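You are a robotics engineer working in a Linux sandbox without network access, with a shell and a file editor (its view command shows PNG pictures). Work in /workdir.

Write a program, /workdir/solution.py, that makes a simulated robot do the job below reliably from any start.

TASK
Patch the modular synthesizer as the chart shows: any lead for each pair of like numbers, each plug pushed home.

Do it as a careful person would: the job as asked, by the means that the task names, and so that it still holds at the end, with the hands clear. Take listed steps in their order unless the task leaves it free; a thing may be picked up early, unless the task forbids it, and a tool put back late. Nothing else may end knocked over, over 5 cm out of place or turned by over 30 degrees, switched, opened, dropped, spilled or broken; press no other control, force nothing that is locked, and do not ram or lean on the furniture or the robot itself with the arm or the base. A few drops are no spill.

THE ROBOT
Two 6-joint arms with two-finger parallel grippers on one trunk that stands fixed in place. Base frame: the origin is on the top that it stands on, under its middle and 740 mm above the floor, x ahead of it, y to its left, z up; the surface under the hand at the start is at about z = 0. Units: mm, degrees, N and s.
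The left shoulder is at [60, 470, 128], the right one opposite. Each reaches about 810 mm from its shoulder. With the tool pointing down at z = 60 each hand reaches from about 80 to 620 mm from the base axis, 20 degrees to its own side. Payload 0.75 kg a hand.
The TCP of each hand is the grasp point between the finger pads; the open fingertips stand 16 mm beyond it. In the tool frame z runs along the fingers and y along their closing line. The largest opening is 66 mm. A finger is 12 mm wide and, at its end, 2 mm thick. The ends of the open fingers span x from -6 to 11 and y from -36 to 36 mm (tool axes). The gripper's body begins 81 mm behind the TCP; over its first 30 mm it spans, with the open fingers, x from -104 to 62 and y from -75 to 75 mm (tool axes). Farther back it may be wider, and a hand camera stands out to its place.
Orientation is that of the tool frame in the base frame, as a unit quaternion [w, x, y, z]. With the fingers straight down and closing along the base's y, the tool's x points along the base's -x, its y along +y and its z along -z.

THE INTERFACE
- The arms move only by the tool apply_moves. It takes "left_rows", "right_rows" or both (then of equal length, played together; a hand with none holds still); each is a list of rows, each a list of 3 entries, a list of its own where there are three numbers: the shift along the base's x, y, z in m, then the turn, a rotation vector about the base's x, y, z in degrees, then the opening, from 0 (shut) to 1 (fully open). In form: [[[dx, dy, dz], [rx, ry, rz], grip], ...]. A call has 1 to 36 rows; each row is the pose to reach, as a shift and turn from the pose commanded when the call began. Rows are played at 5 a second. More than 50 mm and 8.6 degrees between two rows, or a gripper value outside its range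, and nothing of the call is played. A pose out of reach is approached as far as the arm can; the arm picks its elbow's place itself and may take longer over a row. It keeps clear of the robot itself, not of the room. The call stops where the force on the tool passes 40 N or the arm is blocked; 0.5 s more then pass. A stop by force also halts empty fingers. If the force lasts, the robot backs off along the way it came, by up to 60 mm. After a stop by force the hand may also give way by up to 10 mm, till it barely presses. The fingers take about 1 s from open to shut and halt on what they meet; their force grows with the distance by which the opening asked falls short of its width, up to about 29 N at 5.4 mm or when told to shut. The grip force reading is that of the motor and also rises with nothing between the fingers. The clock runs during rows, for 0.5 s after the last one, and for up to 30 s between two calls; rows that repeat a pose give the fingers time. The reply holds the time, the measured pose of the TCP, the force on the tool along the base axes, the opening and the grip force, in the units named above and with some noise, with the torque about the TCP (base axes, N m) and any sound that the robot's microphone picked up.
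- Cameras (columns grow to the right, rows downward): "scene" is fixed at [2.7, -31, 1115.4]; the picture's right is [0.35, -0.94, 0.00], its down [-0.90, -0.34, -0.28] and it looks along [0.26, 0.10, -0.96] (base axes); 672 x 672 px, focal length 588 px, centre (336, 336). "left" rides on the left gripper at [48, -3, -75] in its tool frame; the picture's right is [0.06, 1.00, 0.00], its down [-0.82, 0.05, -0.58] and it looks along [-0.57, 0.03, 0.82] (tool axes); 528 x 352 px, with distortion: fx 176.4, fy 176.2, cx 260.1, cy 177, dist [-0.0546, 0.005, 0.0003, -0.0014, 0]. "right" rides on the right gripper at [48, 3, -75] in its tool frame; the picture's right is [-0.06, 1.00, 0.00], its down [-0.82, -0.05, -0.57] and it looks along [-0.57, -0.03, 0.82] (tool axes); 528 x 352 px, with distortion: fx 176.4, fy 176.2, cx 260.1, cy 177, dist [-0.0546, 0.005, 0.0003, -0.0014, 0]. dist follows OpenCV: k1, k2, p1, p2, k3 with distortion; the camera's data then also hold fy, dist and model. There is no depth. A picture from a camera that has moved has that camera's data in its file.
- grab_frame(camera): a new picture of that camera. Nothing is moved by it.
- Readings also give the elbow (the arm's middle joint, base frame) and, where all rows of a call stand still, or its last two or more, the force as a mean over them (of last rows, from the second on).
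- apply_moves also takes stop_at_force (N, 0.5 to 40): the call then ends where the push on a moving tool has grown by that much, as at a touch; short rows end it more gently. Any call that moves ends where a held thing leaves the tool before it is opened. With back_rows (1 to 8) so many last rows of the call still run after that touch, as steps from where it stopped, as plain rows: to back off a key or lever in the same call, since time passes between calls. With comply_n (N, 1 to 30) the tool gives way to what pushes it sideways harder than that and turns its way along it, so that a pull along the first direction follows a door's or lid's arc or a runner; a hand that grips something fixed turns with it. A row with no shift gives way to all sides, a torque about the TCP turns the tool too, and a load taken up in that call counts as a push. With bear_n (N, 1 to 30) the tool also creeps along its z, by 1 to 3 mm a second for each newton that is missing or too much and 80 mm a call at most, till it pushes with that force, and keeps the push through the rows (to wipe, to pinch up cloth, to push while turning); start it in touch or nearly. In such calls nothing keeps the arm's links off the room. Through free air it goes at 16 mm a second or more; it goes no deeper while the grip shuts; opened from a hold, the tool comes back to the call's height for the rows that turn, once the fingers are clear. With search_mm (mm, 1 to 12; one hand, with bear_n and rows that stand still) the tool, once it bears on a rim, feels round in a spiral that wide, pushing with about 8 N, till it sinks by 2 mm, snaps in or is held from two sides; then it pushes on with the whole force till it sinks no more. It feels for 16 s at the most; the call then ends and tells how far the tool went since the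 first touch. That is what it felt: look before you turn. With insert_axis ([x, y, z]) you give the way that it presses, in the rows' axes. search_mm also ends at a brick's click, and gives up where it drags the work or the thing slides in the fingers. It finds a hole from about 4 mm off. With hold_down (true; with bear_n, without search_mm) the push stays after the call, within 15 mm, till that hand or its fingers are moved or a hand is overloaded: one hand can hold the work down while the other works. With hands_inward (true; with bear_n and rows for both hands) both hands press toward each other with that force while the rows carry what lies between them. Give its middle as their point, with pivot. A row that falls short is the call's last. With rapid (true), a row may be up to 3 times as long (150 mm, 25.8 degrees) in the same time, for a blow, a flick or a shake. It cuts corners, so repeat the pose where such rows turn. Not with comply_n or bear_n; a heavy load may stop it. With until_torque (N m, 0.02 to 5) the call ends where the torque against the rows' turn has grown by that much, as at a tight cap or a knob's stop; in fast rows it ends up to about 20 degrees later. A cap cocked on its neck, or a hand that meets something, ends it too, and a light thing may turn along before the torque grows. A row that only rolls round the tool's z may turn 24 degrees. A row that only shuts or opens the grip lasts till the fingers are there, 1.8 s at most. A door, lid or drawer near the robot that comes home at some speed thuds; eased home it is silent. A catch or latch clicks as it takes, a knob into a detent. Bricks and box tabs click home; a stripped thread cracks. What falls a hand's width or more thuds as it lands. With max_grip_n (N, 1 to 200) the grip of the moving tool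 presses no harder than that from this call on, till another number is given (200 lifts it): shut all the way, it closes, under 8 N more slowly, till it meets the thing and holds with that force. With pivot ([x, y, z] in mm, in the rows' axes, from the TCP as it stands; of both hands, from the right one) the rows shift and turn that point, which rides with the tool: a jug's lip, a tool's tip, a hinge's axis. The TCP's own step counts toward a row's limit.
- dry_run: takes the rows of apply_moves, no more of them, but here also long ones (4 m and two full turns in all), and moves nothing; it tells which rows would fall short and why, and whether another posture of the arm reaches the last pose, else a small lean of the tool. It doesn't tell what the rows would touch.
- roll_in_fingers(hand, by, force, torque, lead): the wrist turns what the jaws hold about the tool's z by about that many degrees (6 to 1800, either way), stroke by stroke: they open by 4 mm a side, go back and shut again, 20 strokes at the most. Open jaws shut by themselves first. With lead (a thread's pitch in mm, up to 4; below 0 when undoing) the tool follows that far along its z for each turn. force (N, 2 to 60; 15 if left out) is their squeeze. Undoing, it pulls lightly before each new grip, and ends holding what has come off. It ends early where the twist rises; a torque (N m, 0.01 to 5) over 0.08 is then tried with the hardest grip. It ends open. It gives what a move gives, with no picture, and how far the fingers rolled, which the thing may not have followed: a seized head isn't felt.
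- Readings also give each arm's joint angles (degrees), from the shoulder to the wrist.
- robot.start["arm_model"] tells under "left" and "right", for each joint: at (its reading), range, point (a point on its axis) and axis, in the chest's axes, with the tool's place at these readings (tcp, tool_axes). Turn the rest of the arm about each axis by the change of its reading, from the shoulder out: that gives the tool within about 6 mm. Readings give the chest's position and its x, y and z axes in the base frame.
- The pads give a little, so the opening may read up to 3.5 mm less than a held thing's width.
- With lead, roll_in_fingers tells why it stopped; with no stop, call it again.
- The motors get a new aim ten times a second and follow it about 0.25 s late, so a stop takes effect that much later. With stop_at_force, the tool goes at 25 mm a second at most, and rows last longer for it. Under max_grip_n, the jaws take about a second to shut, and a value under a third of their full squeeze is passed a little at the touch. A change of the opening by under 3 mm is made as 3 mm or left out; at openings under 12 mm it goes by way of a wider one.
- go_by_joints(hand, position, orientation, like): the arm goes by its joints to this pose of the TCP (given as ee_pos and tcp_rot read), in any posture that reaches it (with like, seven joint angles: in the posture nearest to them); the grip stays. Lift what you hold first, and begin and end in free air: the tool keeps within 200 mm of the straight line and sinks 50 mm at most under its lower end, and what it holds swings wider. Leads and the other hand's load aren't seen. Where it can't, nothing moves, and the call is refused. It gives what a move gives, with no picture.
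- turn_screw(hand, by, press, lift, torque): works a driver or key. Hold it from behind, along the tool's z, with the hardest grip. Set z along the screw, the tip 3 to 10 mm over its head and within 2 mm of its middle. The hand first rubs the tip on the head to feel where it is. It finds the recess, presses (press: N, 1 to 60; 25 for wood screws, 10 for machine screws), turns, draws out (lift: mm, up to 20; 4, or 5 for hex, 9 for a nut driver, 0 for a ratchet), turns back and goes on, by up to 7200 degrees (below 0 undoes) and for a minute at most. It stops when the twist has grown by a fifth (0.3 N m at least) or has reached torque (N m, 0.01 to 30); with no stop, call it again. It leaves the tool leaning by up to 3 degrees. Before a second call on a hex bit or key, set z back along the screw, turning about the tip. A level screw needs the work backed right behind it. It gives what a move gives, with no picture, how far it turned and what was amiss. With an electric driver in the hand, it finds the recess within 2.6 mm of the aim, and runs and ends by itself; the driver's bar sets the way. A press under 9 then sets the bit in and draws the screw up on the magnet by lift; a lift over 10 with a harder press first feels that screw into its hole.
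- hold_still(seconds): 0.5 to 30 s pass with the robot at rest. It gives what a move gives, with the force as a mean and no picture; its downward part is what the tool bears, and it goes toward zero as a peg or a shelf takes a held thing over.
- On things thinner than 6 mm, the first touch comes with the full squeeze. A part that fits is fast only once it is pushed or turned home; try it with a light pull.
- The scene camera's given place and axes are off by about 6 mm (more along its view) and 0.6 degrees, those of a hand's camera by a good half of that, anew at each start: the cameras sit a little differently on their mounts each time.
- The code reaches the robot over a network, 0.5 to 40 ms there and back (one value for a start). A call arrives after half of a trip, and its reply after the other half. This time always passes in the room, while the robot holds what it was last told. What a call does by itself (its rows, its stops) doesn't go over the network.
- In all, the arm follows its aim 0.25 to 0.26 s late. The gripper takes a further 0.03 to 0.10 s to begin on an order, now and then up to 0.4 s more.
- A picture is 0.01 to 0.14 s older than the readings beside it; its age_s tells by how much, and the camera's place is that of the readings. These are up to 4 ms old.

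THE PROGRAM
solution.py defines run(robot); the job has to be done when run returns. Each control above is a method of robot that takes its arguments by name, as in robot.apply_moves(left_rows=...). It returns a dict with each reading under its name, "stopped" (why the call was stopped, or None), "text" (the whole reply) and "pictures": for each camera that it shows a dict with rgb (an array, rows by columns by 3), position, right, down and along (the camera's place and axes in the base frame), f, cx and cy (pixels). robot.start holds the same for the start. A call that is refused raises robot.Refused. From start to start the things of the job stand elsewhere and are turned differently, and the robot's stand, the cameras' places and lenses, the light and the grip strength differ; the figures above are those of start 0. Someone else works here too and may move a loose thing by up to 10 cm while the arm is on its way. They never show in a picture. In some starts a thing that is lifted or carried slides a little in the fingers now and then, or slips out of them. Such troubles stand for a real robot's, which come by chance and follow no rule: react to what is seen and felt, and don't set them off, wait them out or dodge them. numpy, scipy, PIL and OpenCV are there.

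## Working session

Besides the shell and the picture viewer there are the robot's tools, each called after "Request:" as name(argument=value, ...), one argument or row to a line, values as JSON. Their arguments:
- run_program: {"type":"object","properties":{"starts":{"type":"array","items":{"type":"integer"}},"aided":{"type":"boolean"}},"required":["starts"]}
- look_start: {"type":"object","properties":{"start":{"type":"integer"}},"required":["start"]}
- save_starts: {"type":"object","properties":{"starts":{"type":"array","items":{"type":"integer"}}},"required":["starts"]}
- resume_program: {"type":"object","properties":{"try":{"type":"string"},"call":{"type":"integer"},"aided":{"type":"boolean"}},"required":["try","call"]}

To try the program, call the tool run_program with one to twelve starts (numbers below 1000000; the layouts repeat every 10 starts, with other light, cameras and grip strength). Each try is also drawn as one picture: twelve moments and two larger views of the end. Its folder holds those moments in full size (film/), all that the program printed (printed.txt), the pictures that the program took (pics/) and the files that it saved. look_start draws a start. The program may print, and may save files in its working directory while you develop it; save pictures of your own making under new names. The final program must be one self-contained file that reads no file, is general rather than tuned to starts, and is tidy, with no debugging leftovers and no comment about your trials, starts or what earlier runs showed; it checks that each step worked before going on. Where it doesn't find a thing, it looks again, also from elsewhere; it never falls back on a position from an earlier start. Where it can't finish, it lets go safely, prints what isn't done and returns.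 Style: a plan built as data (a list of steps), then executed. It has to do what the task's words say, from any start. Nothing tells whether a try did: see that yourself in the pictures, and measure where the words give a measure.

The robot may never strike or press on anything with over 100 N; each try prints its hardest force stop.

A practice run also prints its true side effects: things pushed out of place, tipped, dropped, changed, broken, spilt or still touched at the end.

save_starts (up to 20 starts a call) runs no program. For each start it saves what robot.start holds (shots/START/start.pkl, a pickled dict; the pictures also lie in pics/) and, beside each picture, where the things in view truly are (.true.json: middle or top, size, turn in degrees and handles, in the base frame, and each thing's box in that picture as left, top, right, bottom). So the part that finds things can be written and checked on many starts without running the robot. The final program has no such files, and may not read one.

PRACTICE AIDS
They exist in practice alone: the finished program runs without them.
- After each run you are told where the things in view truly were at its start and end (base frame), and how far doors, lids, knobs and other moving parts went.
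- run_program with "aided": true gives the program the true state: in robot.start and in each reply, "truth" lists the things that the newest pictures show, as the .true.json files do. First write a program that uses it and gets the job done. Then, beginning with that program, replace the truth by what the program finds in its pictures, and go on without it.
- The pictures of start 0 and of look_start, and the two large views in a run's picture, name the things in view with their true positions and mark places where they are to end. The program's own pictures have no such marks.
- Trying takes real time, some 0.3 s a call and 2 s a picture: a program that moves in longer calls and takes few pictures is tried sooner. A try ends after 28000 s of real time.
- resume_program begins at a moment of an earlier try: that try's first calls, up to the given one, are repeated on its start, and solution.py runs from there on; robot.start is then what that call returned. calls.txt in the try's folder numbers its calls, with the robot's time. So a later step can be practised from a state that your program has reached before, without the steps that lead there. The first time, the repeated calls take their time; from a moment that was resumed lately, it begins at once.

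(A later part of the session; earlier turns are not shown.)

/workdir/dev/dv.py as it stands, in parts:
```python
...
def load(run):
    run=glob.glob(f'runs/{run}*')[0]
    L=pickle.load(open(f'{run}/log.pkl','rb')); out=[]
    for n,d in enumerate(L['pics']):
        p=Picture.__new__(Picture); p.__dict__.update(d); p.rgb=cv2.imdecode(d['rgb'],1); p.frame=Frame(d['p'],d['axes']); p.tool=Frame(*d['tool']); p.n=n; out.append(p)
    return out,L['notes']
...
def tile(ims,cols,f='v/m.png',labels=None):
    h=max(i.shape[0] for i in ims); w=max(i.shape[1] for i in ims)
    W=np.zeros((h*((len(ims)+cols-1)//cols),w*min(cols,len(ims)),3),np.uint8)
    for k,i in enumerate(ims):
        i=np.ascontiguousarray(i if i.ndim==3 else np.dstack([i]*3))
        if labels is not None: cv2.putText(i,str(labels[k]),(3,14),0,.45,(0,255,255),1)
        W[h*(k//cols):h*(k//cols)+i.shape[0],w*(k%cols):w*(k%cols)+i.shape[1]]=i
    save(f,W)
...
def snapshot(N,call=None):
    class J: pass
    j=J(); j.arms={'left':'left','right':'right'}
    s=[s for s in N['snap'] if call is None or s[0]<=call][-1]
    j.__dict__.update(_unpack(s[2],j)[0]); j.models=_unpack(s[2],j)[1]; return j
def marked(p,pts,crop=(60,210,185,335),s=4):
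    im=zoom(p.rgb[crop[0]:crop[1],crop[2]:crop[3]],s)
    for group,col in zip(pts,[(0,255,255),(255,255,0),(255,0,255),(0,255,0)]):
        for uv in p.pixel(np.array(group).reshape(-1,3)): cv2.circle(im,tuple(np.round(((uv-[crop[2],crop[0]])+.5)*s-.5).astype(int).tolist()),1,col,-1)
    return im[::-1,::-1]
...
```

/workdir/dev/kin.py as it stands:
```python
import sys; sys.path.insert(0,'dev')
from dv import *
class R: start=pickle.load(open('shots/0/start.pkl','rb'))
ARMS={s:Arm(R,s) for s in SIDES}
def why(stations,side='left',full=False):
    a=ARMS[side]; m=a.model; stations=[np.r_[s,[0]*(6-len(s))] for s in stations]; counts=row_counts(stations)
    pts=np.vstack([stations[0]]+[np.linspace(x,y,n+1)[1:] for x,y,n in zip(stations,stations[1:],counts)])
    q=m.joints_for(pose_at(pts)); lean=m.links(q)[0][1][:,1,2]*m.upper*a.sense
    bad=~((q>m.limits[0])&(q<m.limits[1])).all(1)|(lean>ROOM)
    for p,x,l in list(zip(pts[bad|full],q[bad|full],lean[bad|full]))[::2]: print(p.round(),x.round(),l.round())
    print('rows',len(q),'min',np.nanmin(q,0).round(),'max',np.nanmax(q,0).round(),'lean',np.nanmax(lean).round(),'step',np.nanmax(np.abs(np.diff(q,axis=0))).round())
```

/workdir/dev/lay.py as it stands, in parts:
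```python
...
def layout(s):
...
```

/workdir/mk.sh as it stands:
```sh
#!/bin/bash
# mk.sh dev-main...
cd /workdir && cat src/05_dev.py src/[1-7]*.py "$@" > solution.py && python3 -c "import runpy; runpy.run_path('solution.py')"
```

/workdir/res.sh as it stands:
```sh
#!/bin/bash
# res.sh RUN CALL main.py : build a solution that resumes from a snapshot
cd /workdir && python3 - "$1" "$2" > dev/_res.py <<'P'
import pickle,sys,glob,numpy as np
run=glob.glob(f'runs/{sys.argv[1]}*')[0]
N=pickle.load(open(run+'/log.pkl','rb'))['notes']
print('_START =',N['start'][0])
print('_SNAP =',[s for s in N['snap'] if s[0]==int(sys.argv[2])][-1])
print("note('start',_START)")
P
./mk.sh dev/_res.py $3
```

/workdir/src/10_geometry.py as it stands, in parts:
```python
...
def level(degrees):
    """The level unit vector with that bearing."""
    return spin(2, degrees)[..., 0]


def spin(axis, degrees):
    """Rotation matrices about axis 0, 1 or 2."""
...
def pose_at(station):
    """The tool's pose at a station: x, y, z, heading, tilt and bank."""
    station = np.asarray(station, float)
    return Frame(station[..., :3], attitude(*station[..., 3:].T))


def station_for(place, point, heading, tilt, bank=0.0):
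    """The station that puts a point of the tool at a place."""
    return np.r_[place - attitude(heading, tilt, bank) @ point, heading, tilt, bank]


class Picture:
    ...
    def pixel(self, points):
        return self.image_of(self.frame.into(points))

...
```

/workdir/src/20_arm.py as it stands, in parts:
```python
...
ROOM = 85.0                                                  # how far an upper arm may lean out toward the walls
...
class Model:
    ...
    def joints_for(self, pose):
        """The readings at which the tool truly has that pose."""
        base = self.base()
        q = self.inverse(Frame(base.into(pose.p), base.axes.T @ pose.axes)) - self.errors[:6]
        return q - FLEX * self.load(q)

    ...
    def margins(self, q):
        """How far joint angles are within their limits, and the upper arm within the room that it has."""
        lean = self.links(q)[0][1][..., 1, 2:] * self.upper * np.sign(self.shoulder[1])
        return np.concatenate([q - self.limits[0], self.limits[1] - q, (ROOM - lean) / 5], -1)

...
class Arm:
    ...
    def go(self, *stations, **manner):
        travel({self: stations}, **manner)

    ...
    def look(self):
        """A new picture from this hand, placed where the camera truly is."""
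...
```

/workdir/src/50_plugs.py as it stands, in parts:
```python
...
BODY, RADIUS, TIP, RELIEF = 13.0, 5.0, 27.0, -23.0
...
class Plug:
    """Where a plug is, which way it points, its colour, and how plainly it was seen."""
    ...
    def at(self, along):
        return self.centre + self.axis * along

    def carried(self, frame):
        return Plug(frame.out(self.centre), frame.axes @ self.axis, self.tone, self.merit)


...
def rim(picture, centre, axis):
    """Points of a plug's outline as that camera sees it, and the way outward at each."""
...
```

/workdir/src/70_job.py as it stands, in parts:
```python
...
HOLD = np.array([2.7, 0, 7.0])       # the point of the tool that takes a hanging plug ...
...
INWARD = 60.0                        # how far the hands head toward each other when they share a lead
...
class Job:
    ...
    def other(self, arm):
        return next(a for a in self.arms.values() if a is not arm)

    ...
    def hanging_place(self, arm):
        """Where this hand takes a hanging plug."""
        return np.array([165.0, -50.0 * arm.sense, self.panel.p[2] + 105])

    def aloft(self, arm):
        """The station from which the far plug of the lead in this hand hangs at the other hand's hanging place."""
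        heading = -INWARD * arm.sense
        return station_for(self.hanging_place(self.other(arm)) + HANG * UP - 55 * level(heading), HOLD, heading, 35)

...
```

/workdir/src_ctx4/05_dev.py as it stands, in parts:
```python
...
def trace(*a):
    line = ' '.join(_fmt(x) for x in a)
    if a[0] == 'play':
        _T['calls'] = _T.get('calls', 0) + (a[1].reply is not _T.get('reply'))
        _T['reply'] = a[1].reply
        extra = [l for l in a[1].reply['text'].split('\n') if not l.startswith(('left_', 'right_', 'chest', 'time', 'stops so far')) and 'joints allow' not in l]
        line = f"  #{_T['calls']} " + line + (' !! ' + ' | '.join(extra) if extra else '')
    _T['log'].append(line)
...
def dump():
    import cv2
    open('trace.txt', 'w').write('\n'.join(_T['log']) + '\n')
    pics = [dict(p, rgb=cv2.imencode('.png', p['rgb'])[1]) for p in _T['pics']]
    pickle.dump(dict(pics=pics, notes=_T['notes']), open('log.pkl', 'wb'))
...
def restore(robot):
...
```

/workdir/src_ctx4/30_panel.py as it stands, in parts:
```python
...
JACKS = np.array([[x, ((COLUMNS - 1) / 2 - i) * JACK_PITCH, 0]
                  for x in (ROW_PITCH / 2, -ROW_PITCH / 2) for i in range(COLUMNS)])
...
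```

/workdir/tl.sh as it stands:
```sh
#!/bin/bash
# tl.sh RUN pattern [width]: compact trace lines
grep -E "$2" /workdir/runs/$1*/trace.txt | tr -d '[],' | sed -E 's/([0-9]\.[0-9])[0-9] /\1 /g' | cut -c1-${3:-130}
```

```bash
cd /workdir && grep -E '^  #(5[5-9]|6[0-9]|7[0-9]|9[5-9]) ' runs/037_start32/trace.txt | cut -c1-110; cat dev/p19.py | head -40
```

```text
  #55 play left t=78.8 at [157.3, 220.4, 155.5, -10.0, -0.5, 0.5] F [0.19, -0.54, 1.75] w 66.0 [-0.18, 0.14, -
  #55 play right t=78.8 at [260.4, -300.7, 229.2, 0.0, 0.2, 0.1] F [1.4, 2.25, 1.77] w 66.0 [-0.07, -0.04, 0.1
  #56 pic 25 left fetch
  #58 play left t=83.7 at [266.4, 273.0, 37.9, 92.2, -37.9, -0.0] F [0.45, -0.61, 2.23] w 66.0 [-0.59, 1.54, 0
  #59 pic 26 left pick
  #61 play left t=85.3 at [268.3, 254.5, 25.2, 91.4, -37.8, -0.1] F [-2.52, 1.8, 1.23] w 18.7 [0.47, 0.48, -0.
  #62 play left t=86.3 at [266.6, 253.6, 26.5, 91.6, -38.3, -0.4] F [3.7, -0.7, -1.8] w 18.7 [0.24, -0.21, 0.1
  #63 play left t=88.0 at [265.9, 253.7, 11.7, 91.2, -37.7, 0.2] F [0.74, 1.72, 3.96] w 18.7 [0.03, -0.01, 0.4
  #64 play left t=89.0 at [265.9, 253.7, 11.7, 91.3, -37.8, 0.4] F [-1.5, 3.2, 6.4] w 18.9 [0.17, 0.83, 0.06, 
  #65 play left t=89.9 at [266.8, 253.8, 11.8, 91.7, -37.8, 0.7] F [0.8, -0.5, 0.3] w 8.8 [0.09, -0.06, 0.13, 
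  #66 play left t=94.2 at [155.9, 219.9, 154.5, -9.7, -0.5, 0.7] F [-0.3, -0.3, -2.0] w 8.8 [-0.2, -0.75, -0.4
  #67 play left t=99.2 at [137.4, 98.4, 458.7, -60.2, 34.5, 0.2] F [-0.1, 3.5, -6.8] w 8.8 [0.47, 0.27, -0.3, 
  #67 play right t=99.2 at [107.9, -48.3, 218.1, 59.9, 51.4, -0.5] F [0.1, 1.6, 3.1] w 66.0 [0.1, 0.18, 0.81, 
  #68 play right t=101.9 at [216.1, 32.7, 191.9, 59.9, 52.2, -0.1] F [1.26, 5.57, 0.15] w 66.0 [-0.6, -0.44, 0
  #69 play right t=105.7 at [143.8, 6.3, 230.9, 60.2, 52.3, 0.5] F [-0.35, 4.51, 0.29] w 66.0 [0.94, -0.08, -0
  #70 pic 27 right watch
  #71 pic 28 right watch
  #72 pic 29 right watch
  #73 play right t=108.9 at [199.6, -29.1, 240.3, 59.7, 51.9, -0.1] F [0.41, 4.43, 0.72] w 66.0 [-0.58, -0.28,
  #74 pic 30 right watch
  #75 pic 31 right watch
  #76 pic 32 right watch
  #77 play right t=113.2 at [226.3, 34.8, 188.5, 59.9, 51.9, -0.1] F [0.72, 5.69, -0.46] w 66.0 [-0.3, -0.66, 
  #78 play right t=117.0 at [150.4, 11.4, 226.8, 60.2, 52.1, 0.0] F [-0.02, 4.64, -0.07] w 66.0 [0.49, -0.8, 0
  #79 pic 33 right watch
  #96 play left t=134.3 at [137.7, 97.8, 459.7, -60.1, 34.6, 0.2] F [0.0, 0.8, -2.4] w 8.8 [-0.03, -0.19, 0.39
  #97 play right t=135.3 at [212.0, -21.5, 237.5, 59.8, 52.1, 0.4] F [-1.3, -1.8, 0.1] w 66.0 [-0.0, -0.01, -0
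  #98 play right t=136.8 at [111.5, -47.6, 220.4, 59.9, 51.5, -0.1] F [0.6, -0.9, 0.7] w 66.0 [0.96, 0.35, 1.0
  #99 play right t=139.5 at [215.9, 33.2, 188.1, 60.1, 52.4, 0.1] F [0.78, 5.72, -0.44] w 66.0 [-0.52, -0.69, 

def run(robot):
    try:
        job=restore(robot)
        L,R_=job.arms['left'],job.arms['right']
        H={L:-20,R_:0}; J={L:job.panel.out(JACKS[2]),R_:job.panel.out(JACKS[8])}
        travel({a:[job.over_jack(a,J[a]+150*UP,H[a]),job.over_jack(a,J[a]+70*UP,H[a])] for a in H},rest=2)
        def step(tag,d,w,rows=2):
            row=[(np.array(d)/1000).tolist(),list(map(float,w)),0.0]
            r=robot.apply_moves(left_rows=[row]*rows,right_rows=[row]*rows)
            for a in H:
                a.read(r); s=a.side
                note(s,dict(tag=tag,p=r[s+'_ee_pos'],rot=r[s+'_tcp_rot'],j=r[s+'_joint angles'],q=a.q,F=a.force,T=r[s+'_ft_torque'],text=r['text']))
        for k in range(12): step('A',[0,0,20*(-1)**k],[0,0,0])
        for k in range(12): step('B',np.array([7.33,5.14,13.77])*(-1)**k,np.array([.37,.61,.23])*(-1)**k)
        for k in range(6): step('C',[0,0,0],[0,0,0])
        for k in range(14): step('D',[0,0,-.7],[0,0,0])
    except Setback as e: trace('SETBACK',e); print(e)
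    finally: dump()
```

```bash
cd /workdir && cat > dev/p20.py <<'E'

def run(robot):
    try:
        job=restore(robot)
        first,=job.held; arm=job.other(first)
        place=job.hanging_place(arm)+[8.5,5,-2]
        by=functools.partial(job.beside,arm,place)
        arm.go(by(-60,0,60),rest=2); arm.look()
        for st in [(15,0,60),(15,55,30),(15,42,30),(15,30,30),(15,20,30),(10,0,35),(-45,0,70)]:
            arm.go(by(*st),pace=0.5,rest=4); arm.look(); time.sleep(.3); arm.look()
    except Setback as e: trace('SETBACK',e); print(e)
    finally: dump()
E
./res.sh 037_start32 97 dev/p20.py
```

```text
(no output)
```

Request:
resume_program(
  try="037_start32",
  call=97,
)

```text
start 32: the program ran to its end; ended at 152 s after 23 calls; force stops 0; side effects: wj orange lead is still touched; picture: runs/038_start32/film.png
truly, at the start (base frame, mm): red patch lead middle [214.0, 218.0, -2.0]; red plug middle [186.0, 123.0, 1.0], turned 67.0 degrees; red plug middle [215.0, 107.0, 1.0], turned 116.0 degrees; orange patch lead middle [249.0, 351.0, -2.0]; orange plug middle [233.0, 242.0, 1.0], turned 6.0 degrees; orange plug middle [266.0, 242.0, 1.0], turned 38.0 degrees; yellow patch lead middle [328.0, 351.0, -2.0]; yellow plug middle [324.0, 241.0, 1.0], turned 21.0 degrees; yellow plug middle [357.0, 245.0, 1.0], turned 36.0 degrees; green patch lead middle [397.0, 396.0, -2.0]; green plug middle [400.0, 286.0, 1.0], turned 169.0 degrees; green plug middle [433.0, 292.0, 1.0], turned 172.0 degrees; blue patch lead middle [514.0, 391.0, -2.0]; blue plug middle [518.0, 282.0, 1.0], turned 96.0 degrees; blue plug middle [550.0, 288.0, 1.0], turned 36.0 degrees; purple patch lead middle [266.0, -293.0, -2.0]
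truly, at the end (base frame, mm): red patch lead middle [214.0, 218.0, -2.0]; red plug middle [186.0, 123.0, 1.0], turned 96.0 degrees; red plug middle [215.0, 107.0, 1.0], turned 50.0 degrees; orange patch lead middle [169.0, 51.0, 337.0]; orange plug middle [195.0, 55.0, 147.0], turned -38.0 degrees; orange plug middle [140.0, 93.0, 444.0], turned 118.0 degrees; yellow patch lead middle [328.0, 351.0, -2.0]; yellow plug middle [324.0, 241.0, 1.0], turned 21.0 degrees; yellow plug middle [357.0, 245.0, 1.0], turned 36.0 degrees; green patch lead middle [397.0, 396.0, -2.0]; green plug middle [400.0, 286.0, 1.0], turned 169.0 degrees; green plug middle [433.0, 292.0, 1.0], turned 172.0 degrees; blue patch lead middle [514.0, 391.0, -2.0]; blue plug middle [518.0, 282.0, 1.0], turned 96.0 degrees; blue plug middle [550.0, 288.0, 1.0], turned 36.0 degrees; purple patch lead middle [266.0, -293.0, -2.0]
```

```bash
cd /workdir && python3 dev/dv.py 038 f 3 0.8 0 2 4 6 8 10 12 13 14
```

```text
(no output)
```

View /workdir/v/m.png

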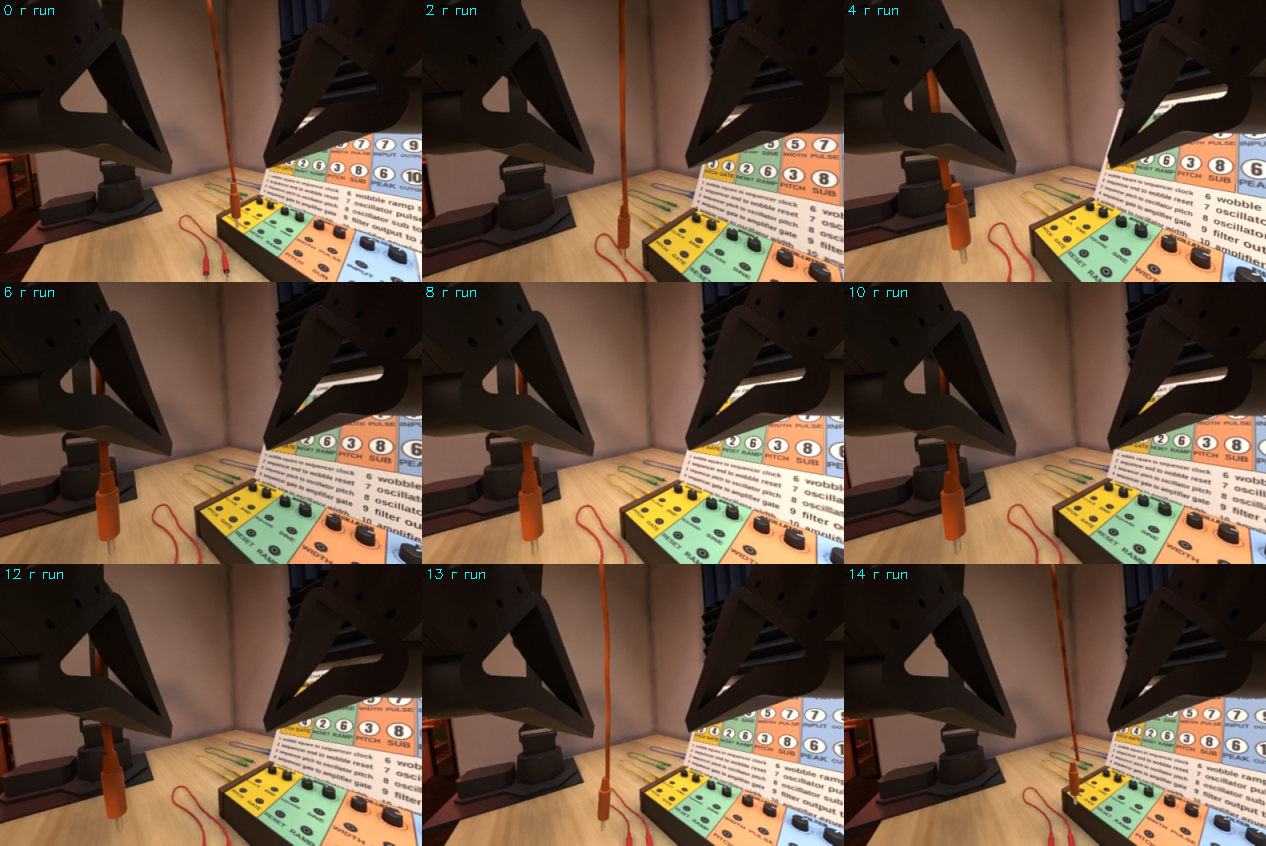

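```bash
cd /workdir && cat dev/lay.py dev/t40.py | head -60; cat dev/mock.py
```

```text
import sys; sys.path.insert(0,'dev')
from kin import *
def layout(s):
    f=f'dev/_lay{s}.pkl'
    job=Job(R)
    if not os.path.exists(f):
        P,N=load(f'015_start{s}'); job.panel=Frame(*N['calib'][0]['panel'])
        ch=[find_chart(p,job.table) for p in P if p.who=='chart']; ch=[c for c in ch if c]
        job.chart=ch[0][0] if ch else snapshot(load(f'036_start3{s}')[1]).chart; plugs=[]
        for p in P:
            if p.who=='scan':
                for g in job.plugs_on_table(p,0.42):
                    if all(norm(g.centre-c)>9 for c,a,t in plugs): plugs.append((g.centre,g.axis,g.tone))
        pickle.dump(((job.panel.p,job.panel.axes),(job.chart.p,job.chart.axes),plugs),open(f,'wb'))
    a,b,plugs=pickle.load(open(f,'rb')); job.panel=Frame(*a); job.chart=Frame(*b)
    return job,sorted([Plug(*p) for p in plugs],key=lambda p:(p.centre[1]<0,p.centre[0]))
import sys; sys.path.insert(0,'dev')
from lay import *
a=ARMS['left']; m=a.model
print(m.limits)
def mg(s):
    s=np.r_[s,[0]*(6-len(s))]; q=m.joints_for(pose_at(s)); g=m.margins(q); print(s.round(),q.round(),'margin',g[:12].min().round(),'lean',(ROOM-5*g[12]).round())
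job,_=layout(0); a=job.arms['left']
for s in [PARK,*TABLE_VIEWS,*SEARCH_VIEWS,*CHART_VIEWS,(270,250,380,-50,0),(290,250,380,-40,10),(300,260,400,-30,15),(330,280,400,-30,15),(185,165,460,-60,28),(210,160,460,-55,30),job.aloft(a,300),(230,170,230,-30,15),(170,80,220,-55,35),(170,90,315,-50,42)]: mg(s)
print('hang views')
pl=job.hanging_place(a)
for v in [(-60,0,60),(15,55,30),(-40,0,60),(-40,70,60),(-40,-70,60),(-40,0,0)]: mg(job.beside(a,pl,*v))
print('inspect')
for x in (180,240,300):
  for y in (-25,65,155):
    for h in (-35,-50): mg((x,y,200,h,52))
import sys,os; os.environ['OMP_NUM_THREADS']='1'; sys.path.insert(0,'dev')
import dv
from lay import *
import traceback
REAL={k:getattr(dv,k) for k in ('fit_plug','hanging_plug','measure_jacks','lying_plugs')}
class Mock:
    class Refused(Exception): pass
    def __init__(s,n,slip,seed):
        s.start=pickle.load(open(f'shots/{n}/start.pkl','rb')); s.rng=np.random.default_rng(seed); s.slip=slip
        s.t=0; s.job=None; s.w={k:66. for k in SIDES}; s.room=(99,''); s.gap=(999,'')
        a={k:Arm(s,k) for k in SIDES}; s.m={k:a[k].model for k in SIDES}; s.q={k:a[k].q for k in SIDES}; s.c={k:s.m[k].forward(a[k].command) for k in SIDES}
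    def reply(s,**k):
        r=dict(time=s.t,stopped=None,text=''); r.update(k)
        for k in SIDES: r.update({k+'_joint angles':np.insert(s.q[k],2,0),k+'_ee_pos':s.m[k].forward(s.q[k]).p,k+'_grip_width':s.w[k],k+'_force':[0,0,0]})
        return r
    def apply_moves(s,**rows):
        extra={}; who=[f.name for f in traceback.extract_stack()]; j=s.job; tr={}
        for k in SIDES:
            R=rows.get(k+'_rows')
            if not R: continue
            assert len(R)<=36; m=s.m[k]; c=s.c[k]; n=len(R); qs=[]
            for r in R:
                new=Frame(c.p+1000*np.array(r[0]),turn(r[1])@c.axes)
                assert norm(new.p-s.c[k].p)<=50 and norm(turn_vector(new.axes@s.c[k].axes.T))<=8.6
                s.c[k]=new; q=m.inverse(new); q=q+SAG*m.load(q); s.q[k]=np.clip(s.q[k],q-FRICTION,q+FRICTION); qs.append(s.q[k])
            mm=j.arms[k].model
            if 'bear' in who:
                P=j.arms[k].pose; P.p[2]=j.panel.p[2]+(60 if 'pull_out' in who else 22); s.q[k]=mm.joints_for(P); qs=[s.q[k]]*n
                if s.rng.random()>20*s.slip: extra['heard']='snap'
            P=mm.true_pose(np.array(qs)); tr[k]=P.p[:,None]+HAND@np.swapaxes(P.axes,1,2)
            if not {'plug_in','pull_out'}&set(who): s.room=min(s.room,(j.off_things(tr[k]).min().round(),'/'.join(who[3:-2])))
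            g=R[-1][2]*66
            s.w[k]=g if g>0 else (9. if s.w[k]>5 else 0.)
            if s.w[k]==9 and s.rng.random()<s.slip:
                s.w[k]=0.; extra['stopped']='lost'; trace('SLIP',k,who[3:-2])
                if 9 not in s.w.values() and len(j.seated)%2==0: s.plugs.append(s.last)
        if j.panel is not None:
            for k in SIDES: tr.setdefault(k,j.arms[k].pose.out(HAND)[None])
            s.gap=min(s.gap,(norm(tr['left'][::3,::3,None]-tr['right'][::3,None,::3]).min().round(),'/'.join(who[3:-2])))
        s.t+=n*.2+.5
        return s.reply(**extra)
    def dry_run(s,**k): return dict(text='')
    def grab_frame(s,camera): return s.reply(pictures=s.start['pictures'])
def trial(n,slip=0,seed=0,real=False):
    J,plugs=layout(n); R=Mock(n,slip,seed); job=R.job=Job(R); dv._T.update(log=[],pics=[],notes={})
    for a in job.arms.values(): a.model.errors[:6]=R.rng.normal(size=6)*[1.5,.5,.5,3,2.5,2.5]
    R.plugs=[]
    for p in plugs:
        if all(norm(p.centre-q.centre)>38 for q in R.plugs): R.plugs.append(p)
    R.plugs+=plugs[1::4]
    job.panel=J.panel; job.chart=J.chart; job.pairs=snapshot(load('036_start30')[1]).pairs
    def patch(name,f):
        def g(*a,**k):
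            if real and R.rng.random()<.1: REAL[name](*a,**k)
            return f(*a,**k)
        setattr(dv,name,g)
    def fit(pics,p,*a,**k):
        if sys._getframe(2).f_code.co_name=='pick':
            R.last=min(R.plugs,key=lambda q:norm(q.centre-p.centre)); R.plugs.remove(R.last)
        return Plug(p.centre,p.axis,np.ones(3),.8)
    patch('fit_plug',fit)
    def hang(pic,near,tone): return Plug(job.hanging_place(job.arms[pic.side]),R.lean,np.ones(3),.8)
    R.lean=[0,0,-1] if not slip else np.r_[R.rng.normal(size=2)*.35,-1]
    patch('hanging_plug',hang)
    patch('measure_jacks',lambda pic,panel,reach,among=range(20):(np.array(among),pic.pixel(panel.out(JACKS[list(among)]))))
    patch('lying_plugs',lambda pic,plane,least:[Plug(p.centre,p.axis,p.tone,.8) for p in R.plugs if norm(plane-p.centre).min()<6 and in_sight(pic,np.array([p.at(TIP),p.at(RELIEF)])).all()])
    dv.time.sleep=lambda t:None
    if os.path.exists('dev/mock_more.py'): exec(open('dev/mock_more.py').read(),{**globals(),**locals()})
    try: job.park(); execute(job,make_plan(),4)
    except Setback as e: trace('END',e)
    L=dv._T['log']; open('/tmp/mock.txt','w').write('\n'.join(L))
    print(n,seed,'seated',len(job.seated),'t',round(R.t),'slips',sum(l.startswith('SLIP') for l in L),'room',*R.room,'gap',*R.gap)
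    for l in [l for i,l in enumerate(L) if l.startswith(('no route','END')) or l.startswith('SETBACK') and not any(x.startswith('SLIP') for x in L[i-30:i])][:2]: print('   ',l.replace(' ','')[:220])
if __name__=='__main__':
    for n in sys.argv[3:]: trial(int(n),float(sys.argv[1]),int(sys.argv[2])+int(n),sys.argv[1]=='0.0')
```

```bash
cd /workdir && cat > dev/t44.py <<'E'
import sys; sys.path.insert(0,'dev')
from lay import *
job,_=layout(0); a=job.arms['left']; m=a.model
print(m.limits, m.shoulder, m.upper, m.fore, m.hand, m.crank)
def mg(s):
    s=np.r_[s,[0]*(6-len(s))]; q=m.joints_for(pose_at(s)); g=m.margins(q); print(s.round(),q.round(),'margin',g[:12].min().round(),'lean',(ROOM-5*g[12]).round())
pl=job.hanging_place(a)
if __name__=='__main__':
  for h in (-60,-45):
    for t in (52,66,80):
        for v in [(-60,0,60),(50,0,45)]: mg(station_for(pl+spin(2,h)@v,HOLD,h,t))
E
python3 dev/t44.py
```

```text
[[-171.   -100.     29.23 -171.      9.   -171.  ]
 [ 171.     66.    174.    171.    122.    171.  ]] [ 60. 470. 128.] 305.9087935970458 300.0296318699205 199.7352748014231 11.227004722704507
[133.   5. 224. -60.  52.   0.] [ 91.  -4. 110. -45.  35.  60.] margin 26.0 lean 20.0
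[188. -90. 209. -60.  52.   0.] [ 83.  15.  89. -36.  32.  47.] margin 23.0 lean -78.0
[132.   7. 223. -60.  66.   0.] [ 94.  -5. 120. -85.  30.  99.] margin 21.0 lean 26.0
[187. -89. 208. -60.  66.   0.] [ 85.  13. 100. -83.  23.  93.] margin 14.0 lean -69.0
[132.   8. 222. -60.  80.   0.] [  95.   -2.  128. -120.   41.  134.] margin 32.0 lean 11.0
[187. -88. 207. -60.  80.   0.] [  86.   15.  108. -128.   33.  137.] margin 24.0 lean -78.0
[120.  -5. 224. -45.  52.   0.] [ 98.   3. 102. -53.  52.  79.] margin 43.0 lean -17.0
[198. -83. 209. -45.  52.   0.] [ 87.  18.  84. -48.  45.  66.] margin 36.0 lean -93.0
[119.  -4. 223. -45.  66.   0.] [102.   3. 110. -77.  51. 102.] margin 42.0 lean -17.0
[197. -82. 208. -45.  66.   0.] [ 89.  17.  95. -77.  40.  95.] margin 31.0 lean -87.0
[118.  -3. 222. -45.  80.   0.] [104.   6. 117. -99.  58. 123.] margin 48.0 lean -32.0
[196. -81. 207. -45.  80.   0.] [  90.   19.  102. -106.   47.  123.] margin 38.0 lean -98.0
```

```bash
cd /workdir && cat > dev/p20.py <<'E'

def run(robot):
    try:
        job=restore(robot); rng=np.random.default_rng(1)
        first,=job.held; arm=job.other(first)
        true=job.hanging_place(arm)+[8.5,5,-2]
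        H=-INWARD*arm.sense
        def by(ahead,aside,above,tilt=68): return station_for(place+spin(2,H)@[ahead,aside*arm.sense,above],HOLD,H,tilt)
        def swing():
            out=[]
            for i in range(6):
                r=robot.hold_still(seconds=0.85)
                out+=[t['centre'] for t in r['truth'] if 'plug' in t['name'] and 90<t['centre'][2]<300]
            o=(np.array(out)-true)@spin(2,H)
            return (o.std(0)[:2]*1.41).round(),o.mean(0).round()
        place=true; arm.go(by(-80,0,60),rest=2); arm.look()
        for k in range(24):
            a=job.aloft(first); d=np.r_[level(rng.uniform(0,360))*rng.uniform(15,30),0,0,0]
            first.go(a+d,a+d,a)
            s0=swing()[0]
            off=rng.uniform(-12,12,2); place=true-spin(2,H)@np.r_[off,0]
            v=k%3
            if v==0:
                arm.opening=66
                arm.go(by(-60,0,55),by(45,0,55),rest=8)
                arm.go(*[by(x,0,55) for x in np.arange(43,5,-2.)],by(-70,0,60),rest=2)
            elif v==1:
                arm.opening=0
                arm.go(by(-60,0,45),by(30,0,45),rest=8)
                arm.go(*[by(x,0,45) for x in np.arange(27,-25,-3.)],by(-70,0,60),rest=2)
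            else:
                arm.opening=0
                arm.go(by(-60,70,45),by(30,80,45),by(30,15,45),rest=8)
                arm.go(*[by(30-x,15+x,45) for x in np.arange(1.5,28,1.5)],by(-70,40,60),rest=2)
            print(v,'off',off.round(),'before',s0,'after',*swing())
    except Setback as e: trace('SETBACK',e); print(e)
    finally: dump()
E
./res.sh 037_start32 97 dev/p20.py
```

```text
(no output)
```

Request:
resume_program(
  try="037_start32",
  call=97,
  aided=true,
)

```text
start 32: the program ran to its end; ended at 748 s after 362 calls; force stops 0; side effects: wj orange lead is still touched; picture: runs/039_start32/film.png
truly, at the start (base frame, mm): red patch lead middle [214.0, 218.0, -2.0]; red plug middle [186.0, 123.0, 1.0], turned 67.0 degrees; red plug middle [215.0, 107.0, 1.0], turned 116.0 degrees; orange patch lead middle [249.0, 351.0, -2.0]; orange plug middle [233.0, 242.0, 1.0], turned 6.0 degrees; orange plug middle [266.0, 242.0, 1.0], turned 38.0 degrees; yellow patch lead middle [328.0, 351.0, -2.0]; yellow plug middle [324.0, 241.0, 1.0], turned 21.0 degrees; yellow plug middle [357.0, 245.0, 1.0], turned 36.0 degrees; green patch lead middle [397.0, 396.0, -2.0]; green plug middle [400.0, 286.0, 1.0], turned 169.0 degrees; green plug middle [433.0, 292.0, 1.0], turned 172.0 degrees; blue patch lead middle [514.0, 391.0, -2.0]; blue plug middle [518.0, 282.0, 1.0], turned 96.0 degrees; blue plug middle [550.0, 288.0, 1.0], turned 36.0 degrees; purple patch lead middle [266.0, -293.0, -2.0]
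truly, at the end (base frame, mm): red patch lead middle [214.0, 218.0, -2.0]; red plug middle [186.0, 123.0, 1.0], turned 96.0 degrees; red plug middle [215.0, 107.0, 1.0], turned 50.0 degrees; orange patch lead middle [155.0, 49.0, 332.0]; orange plug middle [166.0, 53.0, 140.0], turned -44.0 degrees; orange plug middle [139.0, 93.0, 442.0], turned 110.0 degrees; yellow patch lead middle [328.0, 351.0, -2.0]; yellow plug middle [324.0, 241.0, 1.0], turned 21.0 degrees; yellow plug middle [357.0, 245.0, 1.0], turned 36.0 degrees; green patch lead middle [397.0, 396.0, -2.0]; green plug middle [400.0, 286.0, 1.0], turned 169.0 degrees; green plug middle [433.0, 292.0, 1.0], turned 172.0 degrees; blue patch lead middle [514.0, 391.0, -2.0]; blue plug middle [518.0, 282.0, 1.0], turned 96.0 degrees; blue plug middle [550.0, 288.0, 1.0], turned 36.0 degrees; purple patch lead middle [266.0, -293.0, -2.0]
0 off [-9. 11.] before [30. 20.] after [0. 0.] [-2.  7. -4.]
1 off [ 8. -2.] before [15. 16.] after [0. 0.] [-5.  2. -7.]
2 off [6. 1.] before [ 9. 10.] after [0. 0.] [ 2.  7. -1.]
0 off [-5. -1.] before [15. 22.] after [1. 0.] [-2.  2. -6.]
1 off [-7. -6.] before [22.  4.] after [0. 0.] [-1.  1. -9.]
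2 off [-0. 12.] before [16. 11.] after [0. 0.] [-1.  5. -4.]
0 off [ 1. -5.] before [ 9. 30.] after [0. 0.] [ -3.   5. -10.]
1 off [ 0. -9.] before [33.  7.] after [0. 0.] [ -4.   7. -11.]
2 off [ 3. 10.] before [28.  8.] after [0. 0.] [-2.  7. -5.]
0 off [ -1. -11.] before [18. 16.] after [8. 1.] [-11.   2. -13.]
1 off [ 2. -6.] before [29.  9.] after [0. 0.] [-0.  4. -7.]
2 off [0. 6.] before [ 6. 11.] after [0. 0.] [-5.  5. -5.]
0 off [4. 7.] before [32.  6.] after [0. 0.] [ -5.   5. -10.]
1 off [ -7. -10.] before [31.  8.] after [0. 0.] [ -5.   9. -10.]
2 off [ 9. -1.] before [12. 33.] after [0. 0.] [-2.  4. -8.]
0 off [3. 5.] before [0. 0.] after [3. 1.] [ -6.   6. -11.]
1 off [-7.  3.] before [1. 1.] after [0. 0.] [-3.  5. -7.]
2 off [-8. -0.] before [25. 29.] after [0. 0.] [-5.  5. -9.]
0 off [  2. -11.] before [ 4. 20.] after [1. 0.] [ -5.   7. -11.]
1 off [8. 9.] before [32.  6.] after [0. 0.] [-6.  8. -6.]
2 off [ 6. -7.] before [0. 0.] after [0. 0.] [ -5.   5. -11.]
0 off [ 8. -8.] before [0. 0.] after [0. 0.] [-3.  3. -8.]
1 off [ 5. -8.] before [ 6. 24.] after [0. 0.] [ -6.   6. -10.]
2 off [-6. -2.] before [2. 8.] after [0. 0.] [ -5.   5. -11.]
```

```bash
cd /workdir && ./tl.sh 037_start35 '^(hangs|hold|jack|patch|peck|SETBACK|pick|seated)' 120 | grep -B36 -A12 -m1 'find its jack' | awk '/^peck/{n++; if(n%3) next}1' | head -40; python3 - <<'E'
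import sys; sys.path.insert(0,'dev')
from dv import *
P,N=load('037_start35'); print([(h[0],h[1]) for h in N['hover']]); print([h[:2] for h in N['face']])
E
```

```text
seated 4 True 0.8 0.1 -0.3 12.2 T red -3 0 -1 z56 tilt 1/1
pick 0.8 139.0 -272.3 -0.4 0.0 -68.4 -33.0 0.0
hangs 12.5 18.0 -18.8 0.7 -1.6 4.3 1.4 0.1 T pur -5 -2 -4 z127 tilt 2/2
hangs 11.6 17.0 -20.7 -1.2 -1.4 0.6 0.3 0.3 T pur -4 -2 -2 z127 tilt 2/2
hold 0.4 -9.5 0.1 3.3 -1.7 0.2 -0.6 90.3 0.0 9.0 T pur -3 0 -3 z208 tilt 41/40
hold 0.6 0.0 0.1 -0.5 -0.2 0.1 -0.0 52.2 -0.0 8.7 T pur -3 -2 -2 z205 tilt 2/3
SETBACK check_holds 1 a plug sits badly in the fingers
hangs -1.9 5.2 5.6 -13.0 22.1 0.0 0.0 0.0 T pur -2 1 -1 z154 tilt 24/27
hold 0.6 0.6 0.3 -0.3 0.6 0.2 0.1 52.2 -0.0 8.7 T pur -4 -3 -1 z203 tilt 2/2
hold 0.5 -3.0 0.2 -1.3 -1.4 0.2 -0.4 51.6 0.0 9.0 T pur -2 0 -2 z206 tilt 1/2
patch 6 5 11.1 16.1 -9.83
hold 0.5 -2.1 0.3 -1.0 0.9 0.0 0.3 51.6 0.0 9.0 T pur -1 0 -1 z81 tilt 3/0
jack 0.3 -0.1 0.0
peck -1.5 0.0 -2.2 -0.1 -1.3 -2.6 -4.4 6.7
peck -1.0 0.0 -0.0 -0.1 -0.4 -1.2 -3.6 7.4
peck -0.5 1.5 0.5 1.8 -0.5 -0.8 -1.8 8.1
hold 0.5 -1.7 0.3 -0.9 0.3 -0.0 0.1 51.6 0.0 9.0 T pur -1 0 -1 z82 tilt 2/0
jack 1.3 0.4 0.0
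peck 0.0 0.0 0.9 0.9 -0.7 -2.0 -5.2 7.2
peck -1.5 0.5 -2.3 0.5 -1.1 -3.3 -4.1 6.7
peck 3.0 0.0 3.0 1.2 -0.8 -4.1 -3.2 8.7
peck 3.0 -0.5 3.2 -0.3 -0.7 -2.7 -2.9 6.6
SETBACK plug_first 1 a plug does not find its jack
hold 0.5 1.1 0.3 -0.2 0.4 -0.0 0.1 52.2 0.0 9.0 T pur -3 -2 -1 z205 tilt 2/2
hold 0.5 -3.1 0.3 -1.3 -1.3 0.0 -0.4 51.6 0.0 9.0 T pur -2 0 -2 z210 tilt 1/2
patch 6 5 11.1 16.1 -9.83
hold 0.5 -2.4 0.2 -1.1 0.6 -0.0 0.2 51.6 0.0 9.0 
jack 0.2 -0.0 0.0
peck 1.5 0.0 1.7 -0.8 -0.3 -3.0 -3.2 8.5
seated 6 True 0.6 0.2 -0.7 12.3 
hold 0.6 0.6 0.1 -0.3 -0.4 -0.2 -0.1 52.2 -0.0 9.0 T pur -2 -1 -1 z85 tilt 1/1
jack 0.1 -0.1 -0.0
[(37, 3), (39, 4), (68, 6), (69, 6), (74, 6), (76, 5)]
[(33, 34), (34, 33), (56, 57), (57, 56), (64, 65), (65, 64), (70, 71), (71, 70)]
```

```bash
cd /workdir && ./tl.sh 037_start35 '^(peck|push)' 60 | sed -n '7,34p' | cut -d' ' -f1,4,5,6 | tr '\n' ';'; python3 - <<'E'
import sys; sys.path.insert(0,'dev')
from dv import *
P,N=load('037_start35'); J=snapshot(N); ims=[]
for n,j,c,a in N['hover'][2:5]:
    p=P[n]; g=Plug(c,a).carried(p.tool)
    ims.append(marked(p,[rim(p,g.centre,g.axis)[0],[g.at(TIP)],J.panel.out(JACKS[j])],crop=(75,185,210,310),s=4))
for own,oth,c,a,t in N['face'][4:7]:
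    g=Plug(c,a).carried(P[own].tool); p=P[oth]; u,v=p.pixel(g.centre).astype(int)
    ims.append(marked(p,[rim(p,g.centre,g.axis)[0],[g.at(TIP)]],crop=(max(v-36,0),v+36,u-33,u+33),s=6))
tile(ims,3)
E
```

```text
push 0.2 -9.6 -0.3;peck 0.3 0.2 -0.3;peck -2.2 -0.1 -1.3;peck 2.2 0.2 -0.5;peck 0.4 -0.6 -0.4;peck -0.0 -0.1 -0.4;peck -2.1 0.2 -1.1;peck 2.9 -0.7 -0.5;peck 0.5 1.8 -0.5;peck -1.3 -1.7 -0.4;peck -1.1 0.9 -0.8;peck 0.9 0.9 -0.7;peck -0.1 -0.8 -0.8;peck 0.0 -1.0 -0.6;peck -2.3 0.5 -1.1;peck 1.7 -0.5 -1.0;peck -0.5 0.8 -0.9;peck 3.0 1.2 -0.8;peck -1.1 1.1 -0.6;peck -2.1 -1.5 -0.7;peck 3.2 -0.3 -0.7;peck -0.1 0.3 -0.3;peck -0.3 -0.0 -0.3;peck 1.7 -0.8 -0.3;peck -2.3 -0.0 -4.5;push 0.1 -3.4 -0.7;push 0.2 -9.4 -0.5;peck -0.9 -0.0 -5.1;
```

View /workdir/v/m.png

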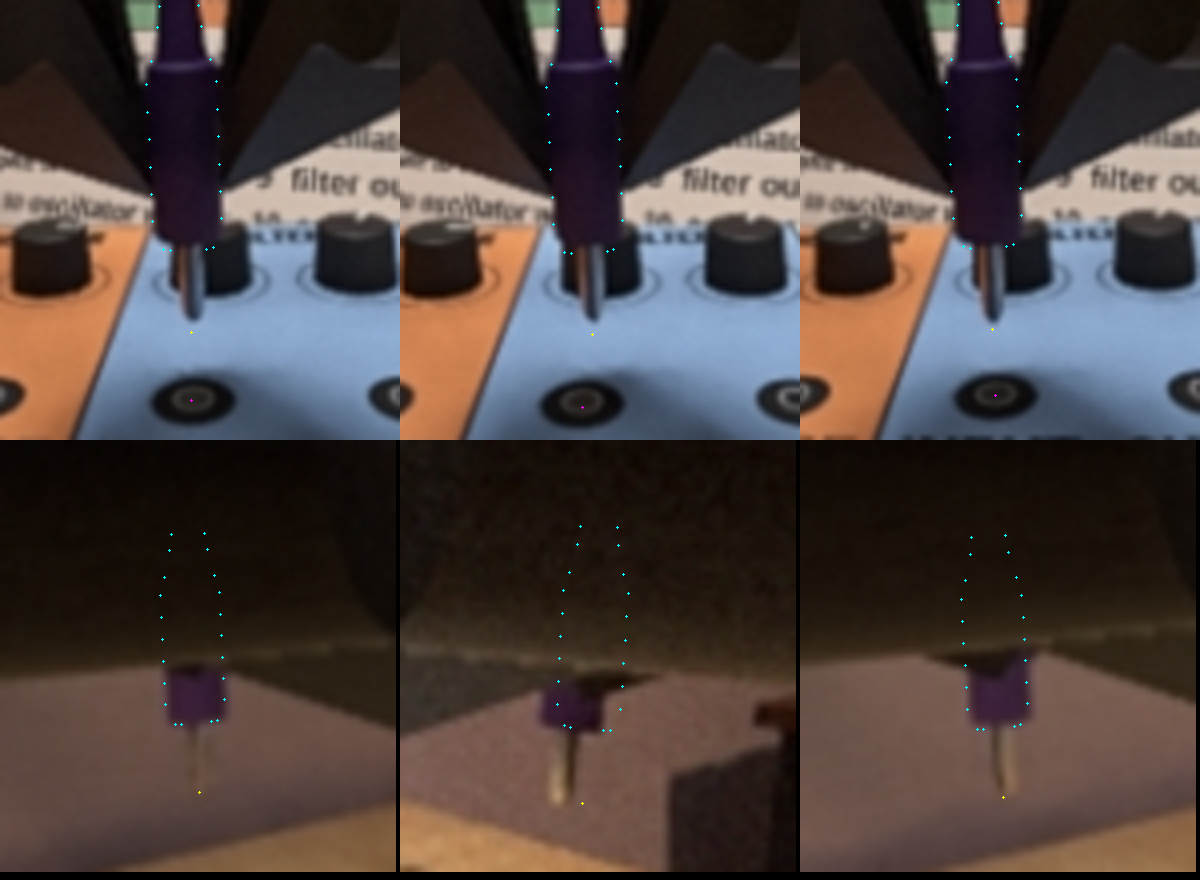

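```bash
cd /workdir && ./tl.sh 037_start30 '^(plugs|pick|SETBACK|shut|SNAP.*done)' 110 | tail -52 | uniq -c | cut -c5- | awk '!s[$0]++' | head -30; echo; ./tl.sh 037_start36 '^(hold|pick|down|shut|patch)' 130 | grep -B4 -A3 -m1 'T red'; for r in 33 34 35 38; do ./tl.sh 037_start$r '^(pick|hangs)' 100 | grep -A2 -E '^pick.* (0.0|-18.0|20.0) [-0-9.]+$' | head -4; done
```

```text
  6 plugs
  1 SETBACK take_lead 9 no free lead is to be seen
  1 plugs 528.4 -215.7 0.6 0.0
  1 pick 0.0 529.4 -216.1 0.8 0.2 -82.0 -38.0 0.0
  1 plugs
  1 plugs 526.5 -213.6 0.7 0.0
  1 pick 0.0 527.1 -216.1 0.8 0.0 -80.2 -38.0 0.0
  7 plugs
  1 plugs 528.3 -214.3 0.5 0.0
  1 pick 0.0 529.3 -216.2 0.8 0.2 -81.2 -38.0 -0.0
  1 plugs 526.6 -213.0 0.7 0.0 560.9 -210.2 0.4 0.0
  1 pick 0.0 527.1 -210.1 0.8 0.0 -80.5 -38.0 0.0
  1 pick 0.0 562.2 -210.5 0.8 0.2 -81.9 -38.0 0.0
  2 plugs
  1 plugs 527.2 -215.2 0.6 0.0
  1 pick 0.0 529.2 -216.3 0.8 0.1 -80.0 -38.0 0.0
  1 plugs 528.6 -214.5 0.6 0.0
  1 pick 0.0 529.4 -216.1 0.8 0.2 -80.6 -38.0 0.0
  1 plugs 526.1 -214.5 0.7 0.0 559.9 -211.0 0.6 0.0
  1 pick 0.7 523.8 -217.5 0.8 0.0 -80.5 -38.0 0.0
  1 shut 8.80
  1 shut 9.40
  1 SNAP 1084 done

pick 0.4 99.4 133.4 -3.7 0.0 81.0 -38.0 0.0
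down left t=86.8 at 99.3 145.0 6.7 81.1 -37.6 0.5 F -2.2 4.7 5.4 w 19.2 1.2 1.9 0.83
shut 9.00
shut 9.60
hold 0.6 -3.4 -0.1 4.8 -0.5 -0.1 -0.1 52.6 -0.0 8.9 T red 3 -2 -3 z200 tilt 9/3
hold 0.7 1.9 0.4 0.0 -0.4 0.4 -0.1 52.4 0.0 9.2 T red 3 -2 -3 z200 tilt 2/3
patch 3 4 -1.9 -6.9 19.06
hold 0.6 -2.9 -0.1 5.0 0.5 0.0 0.1 52.6 0.0 8.9 T red 2 -3 -1 z78 tilt 6/1
pick 0.8 146.1 -189.4 -4.6 0.0 57.7 0.0 0.0
hangs -13.5 12.9 -7.6 2.9 -2.0 4.3 0.1 0.2 T pur 1 0 -2 z136 tilt 2/4
hangs -14.2 11.9 -8.4 1.7 -1.8 0.5 0.3 0.2 T pur 1 1 -1 z136 tilt 2/3
pick 0.8 316.5 214.9 -0.5 0.0 18.9 0.0 -20.0
pick 0.7 298.6 -214.6 -0.4 0.0 15.3 0.0 20.0
pick 0.7 106.1 -146.6 -5.1 0.0 77.1 0.0 0.0
```

```bash
cd /workdir && python3 - <<'E'
import sys; sys.path.insert(0,'dev')
from dv import *
P,N=load('037_start30'); ids=[p.n for p in P if p.who=='pick']; print(ids); ims=[]
for n in (ids[-4],ids[-2],ids[-1]):
    p=P[n]; g=Plug([528,-214.5,.8],-level(-81)); u,v=p.pixel(g.centre).astype(int)
    ims.append(marked(p,[rim(p,g.centre,g.axis)[0],[g.at(TIP)]],crop=(max(v-50,0),v+50,u-50,u+50),s=4))
p=P[ids[-1]-1]; u,v=p.pixel(g.centre).astype(int); ims.append(marked(p,[rim(p,g.centre,g.axis)[0],[g.at(TIP)]],crop=(max(v-50,0),v+50,u-50,u+50),s=4))
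P,N=load('037_start36')
for own,oth,c,a,t in N['face'][:2]:
    g=Plug(c,a).carried(P[own].tool); p=P[oth]; u,v=p.pixel(g.centre).astype(int)
    ims.append(marked(p,[rim(p,g.centre,g.axis)[0],[g.at(TIP)]],crop=(max(v-33,0),v+33,u-33,u+33),s=6))
tile(ims,3)
E
```

```text
[26, 43, 59, 76, 92, 108, 125, 142, 161, 177, 180, 189, 192, 193, 202, 205, 214, 217, 218, 229, 238, 241]
```

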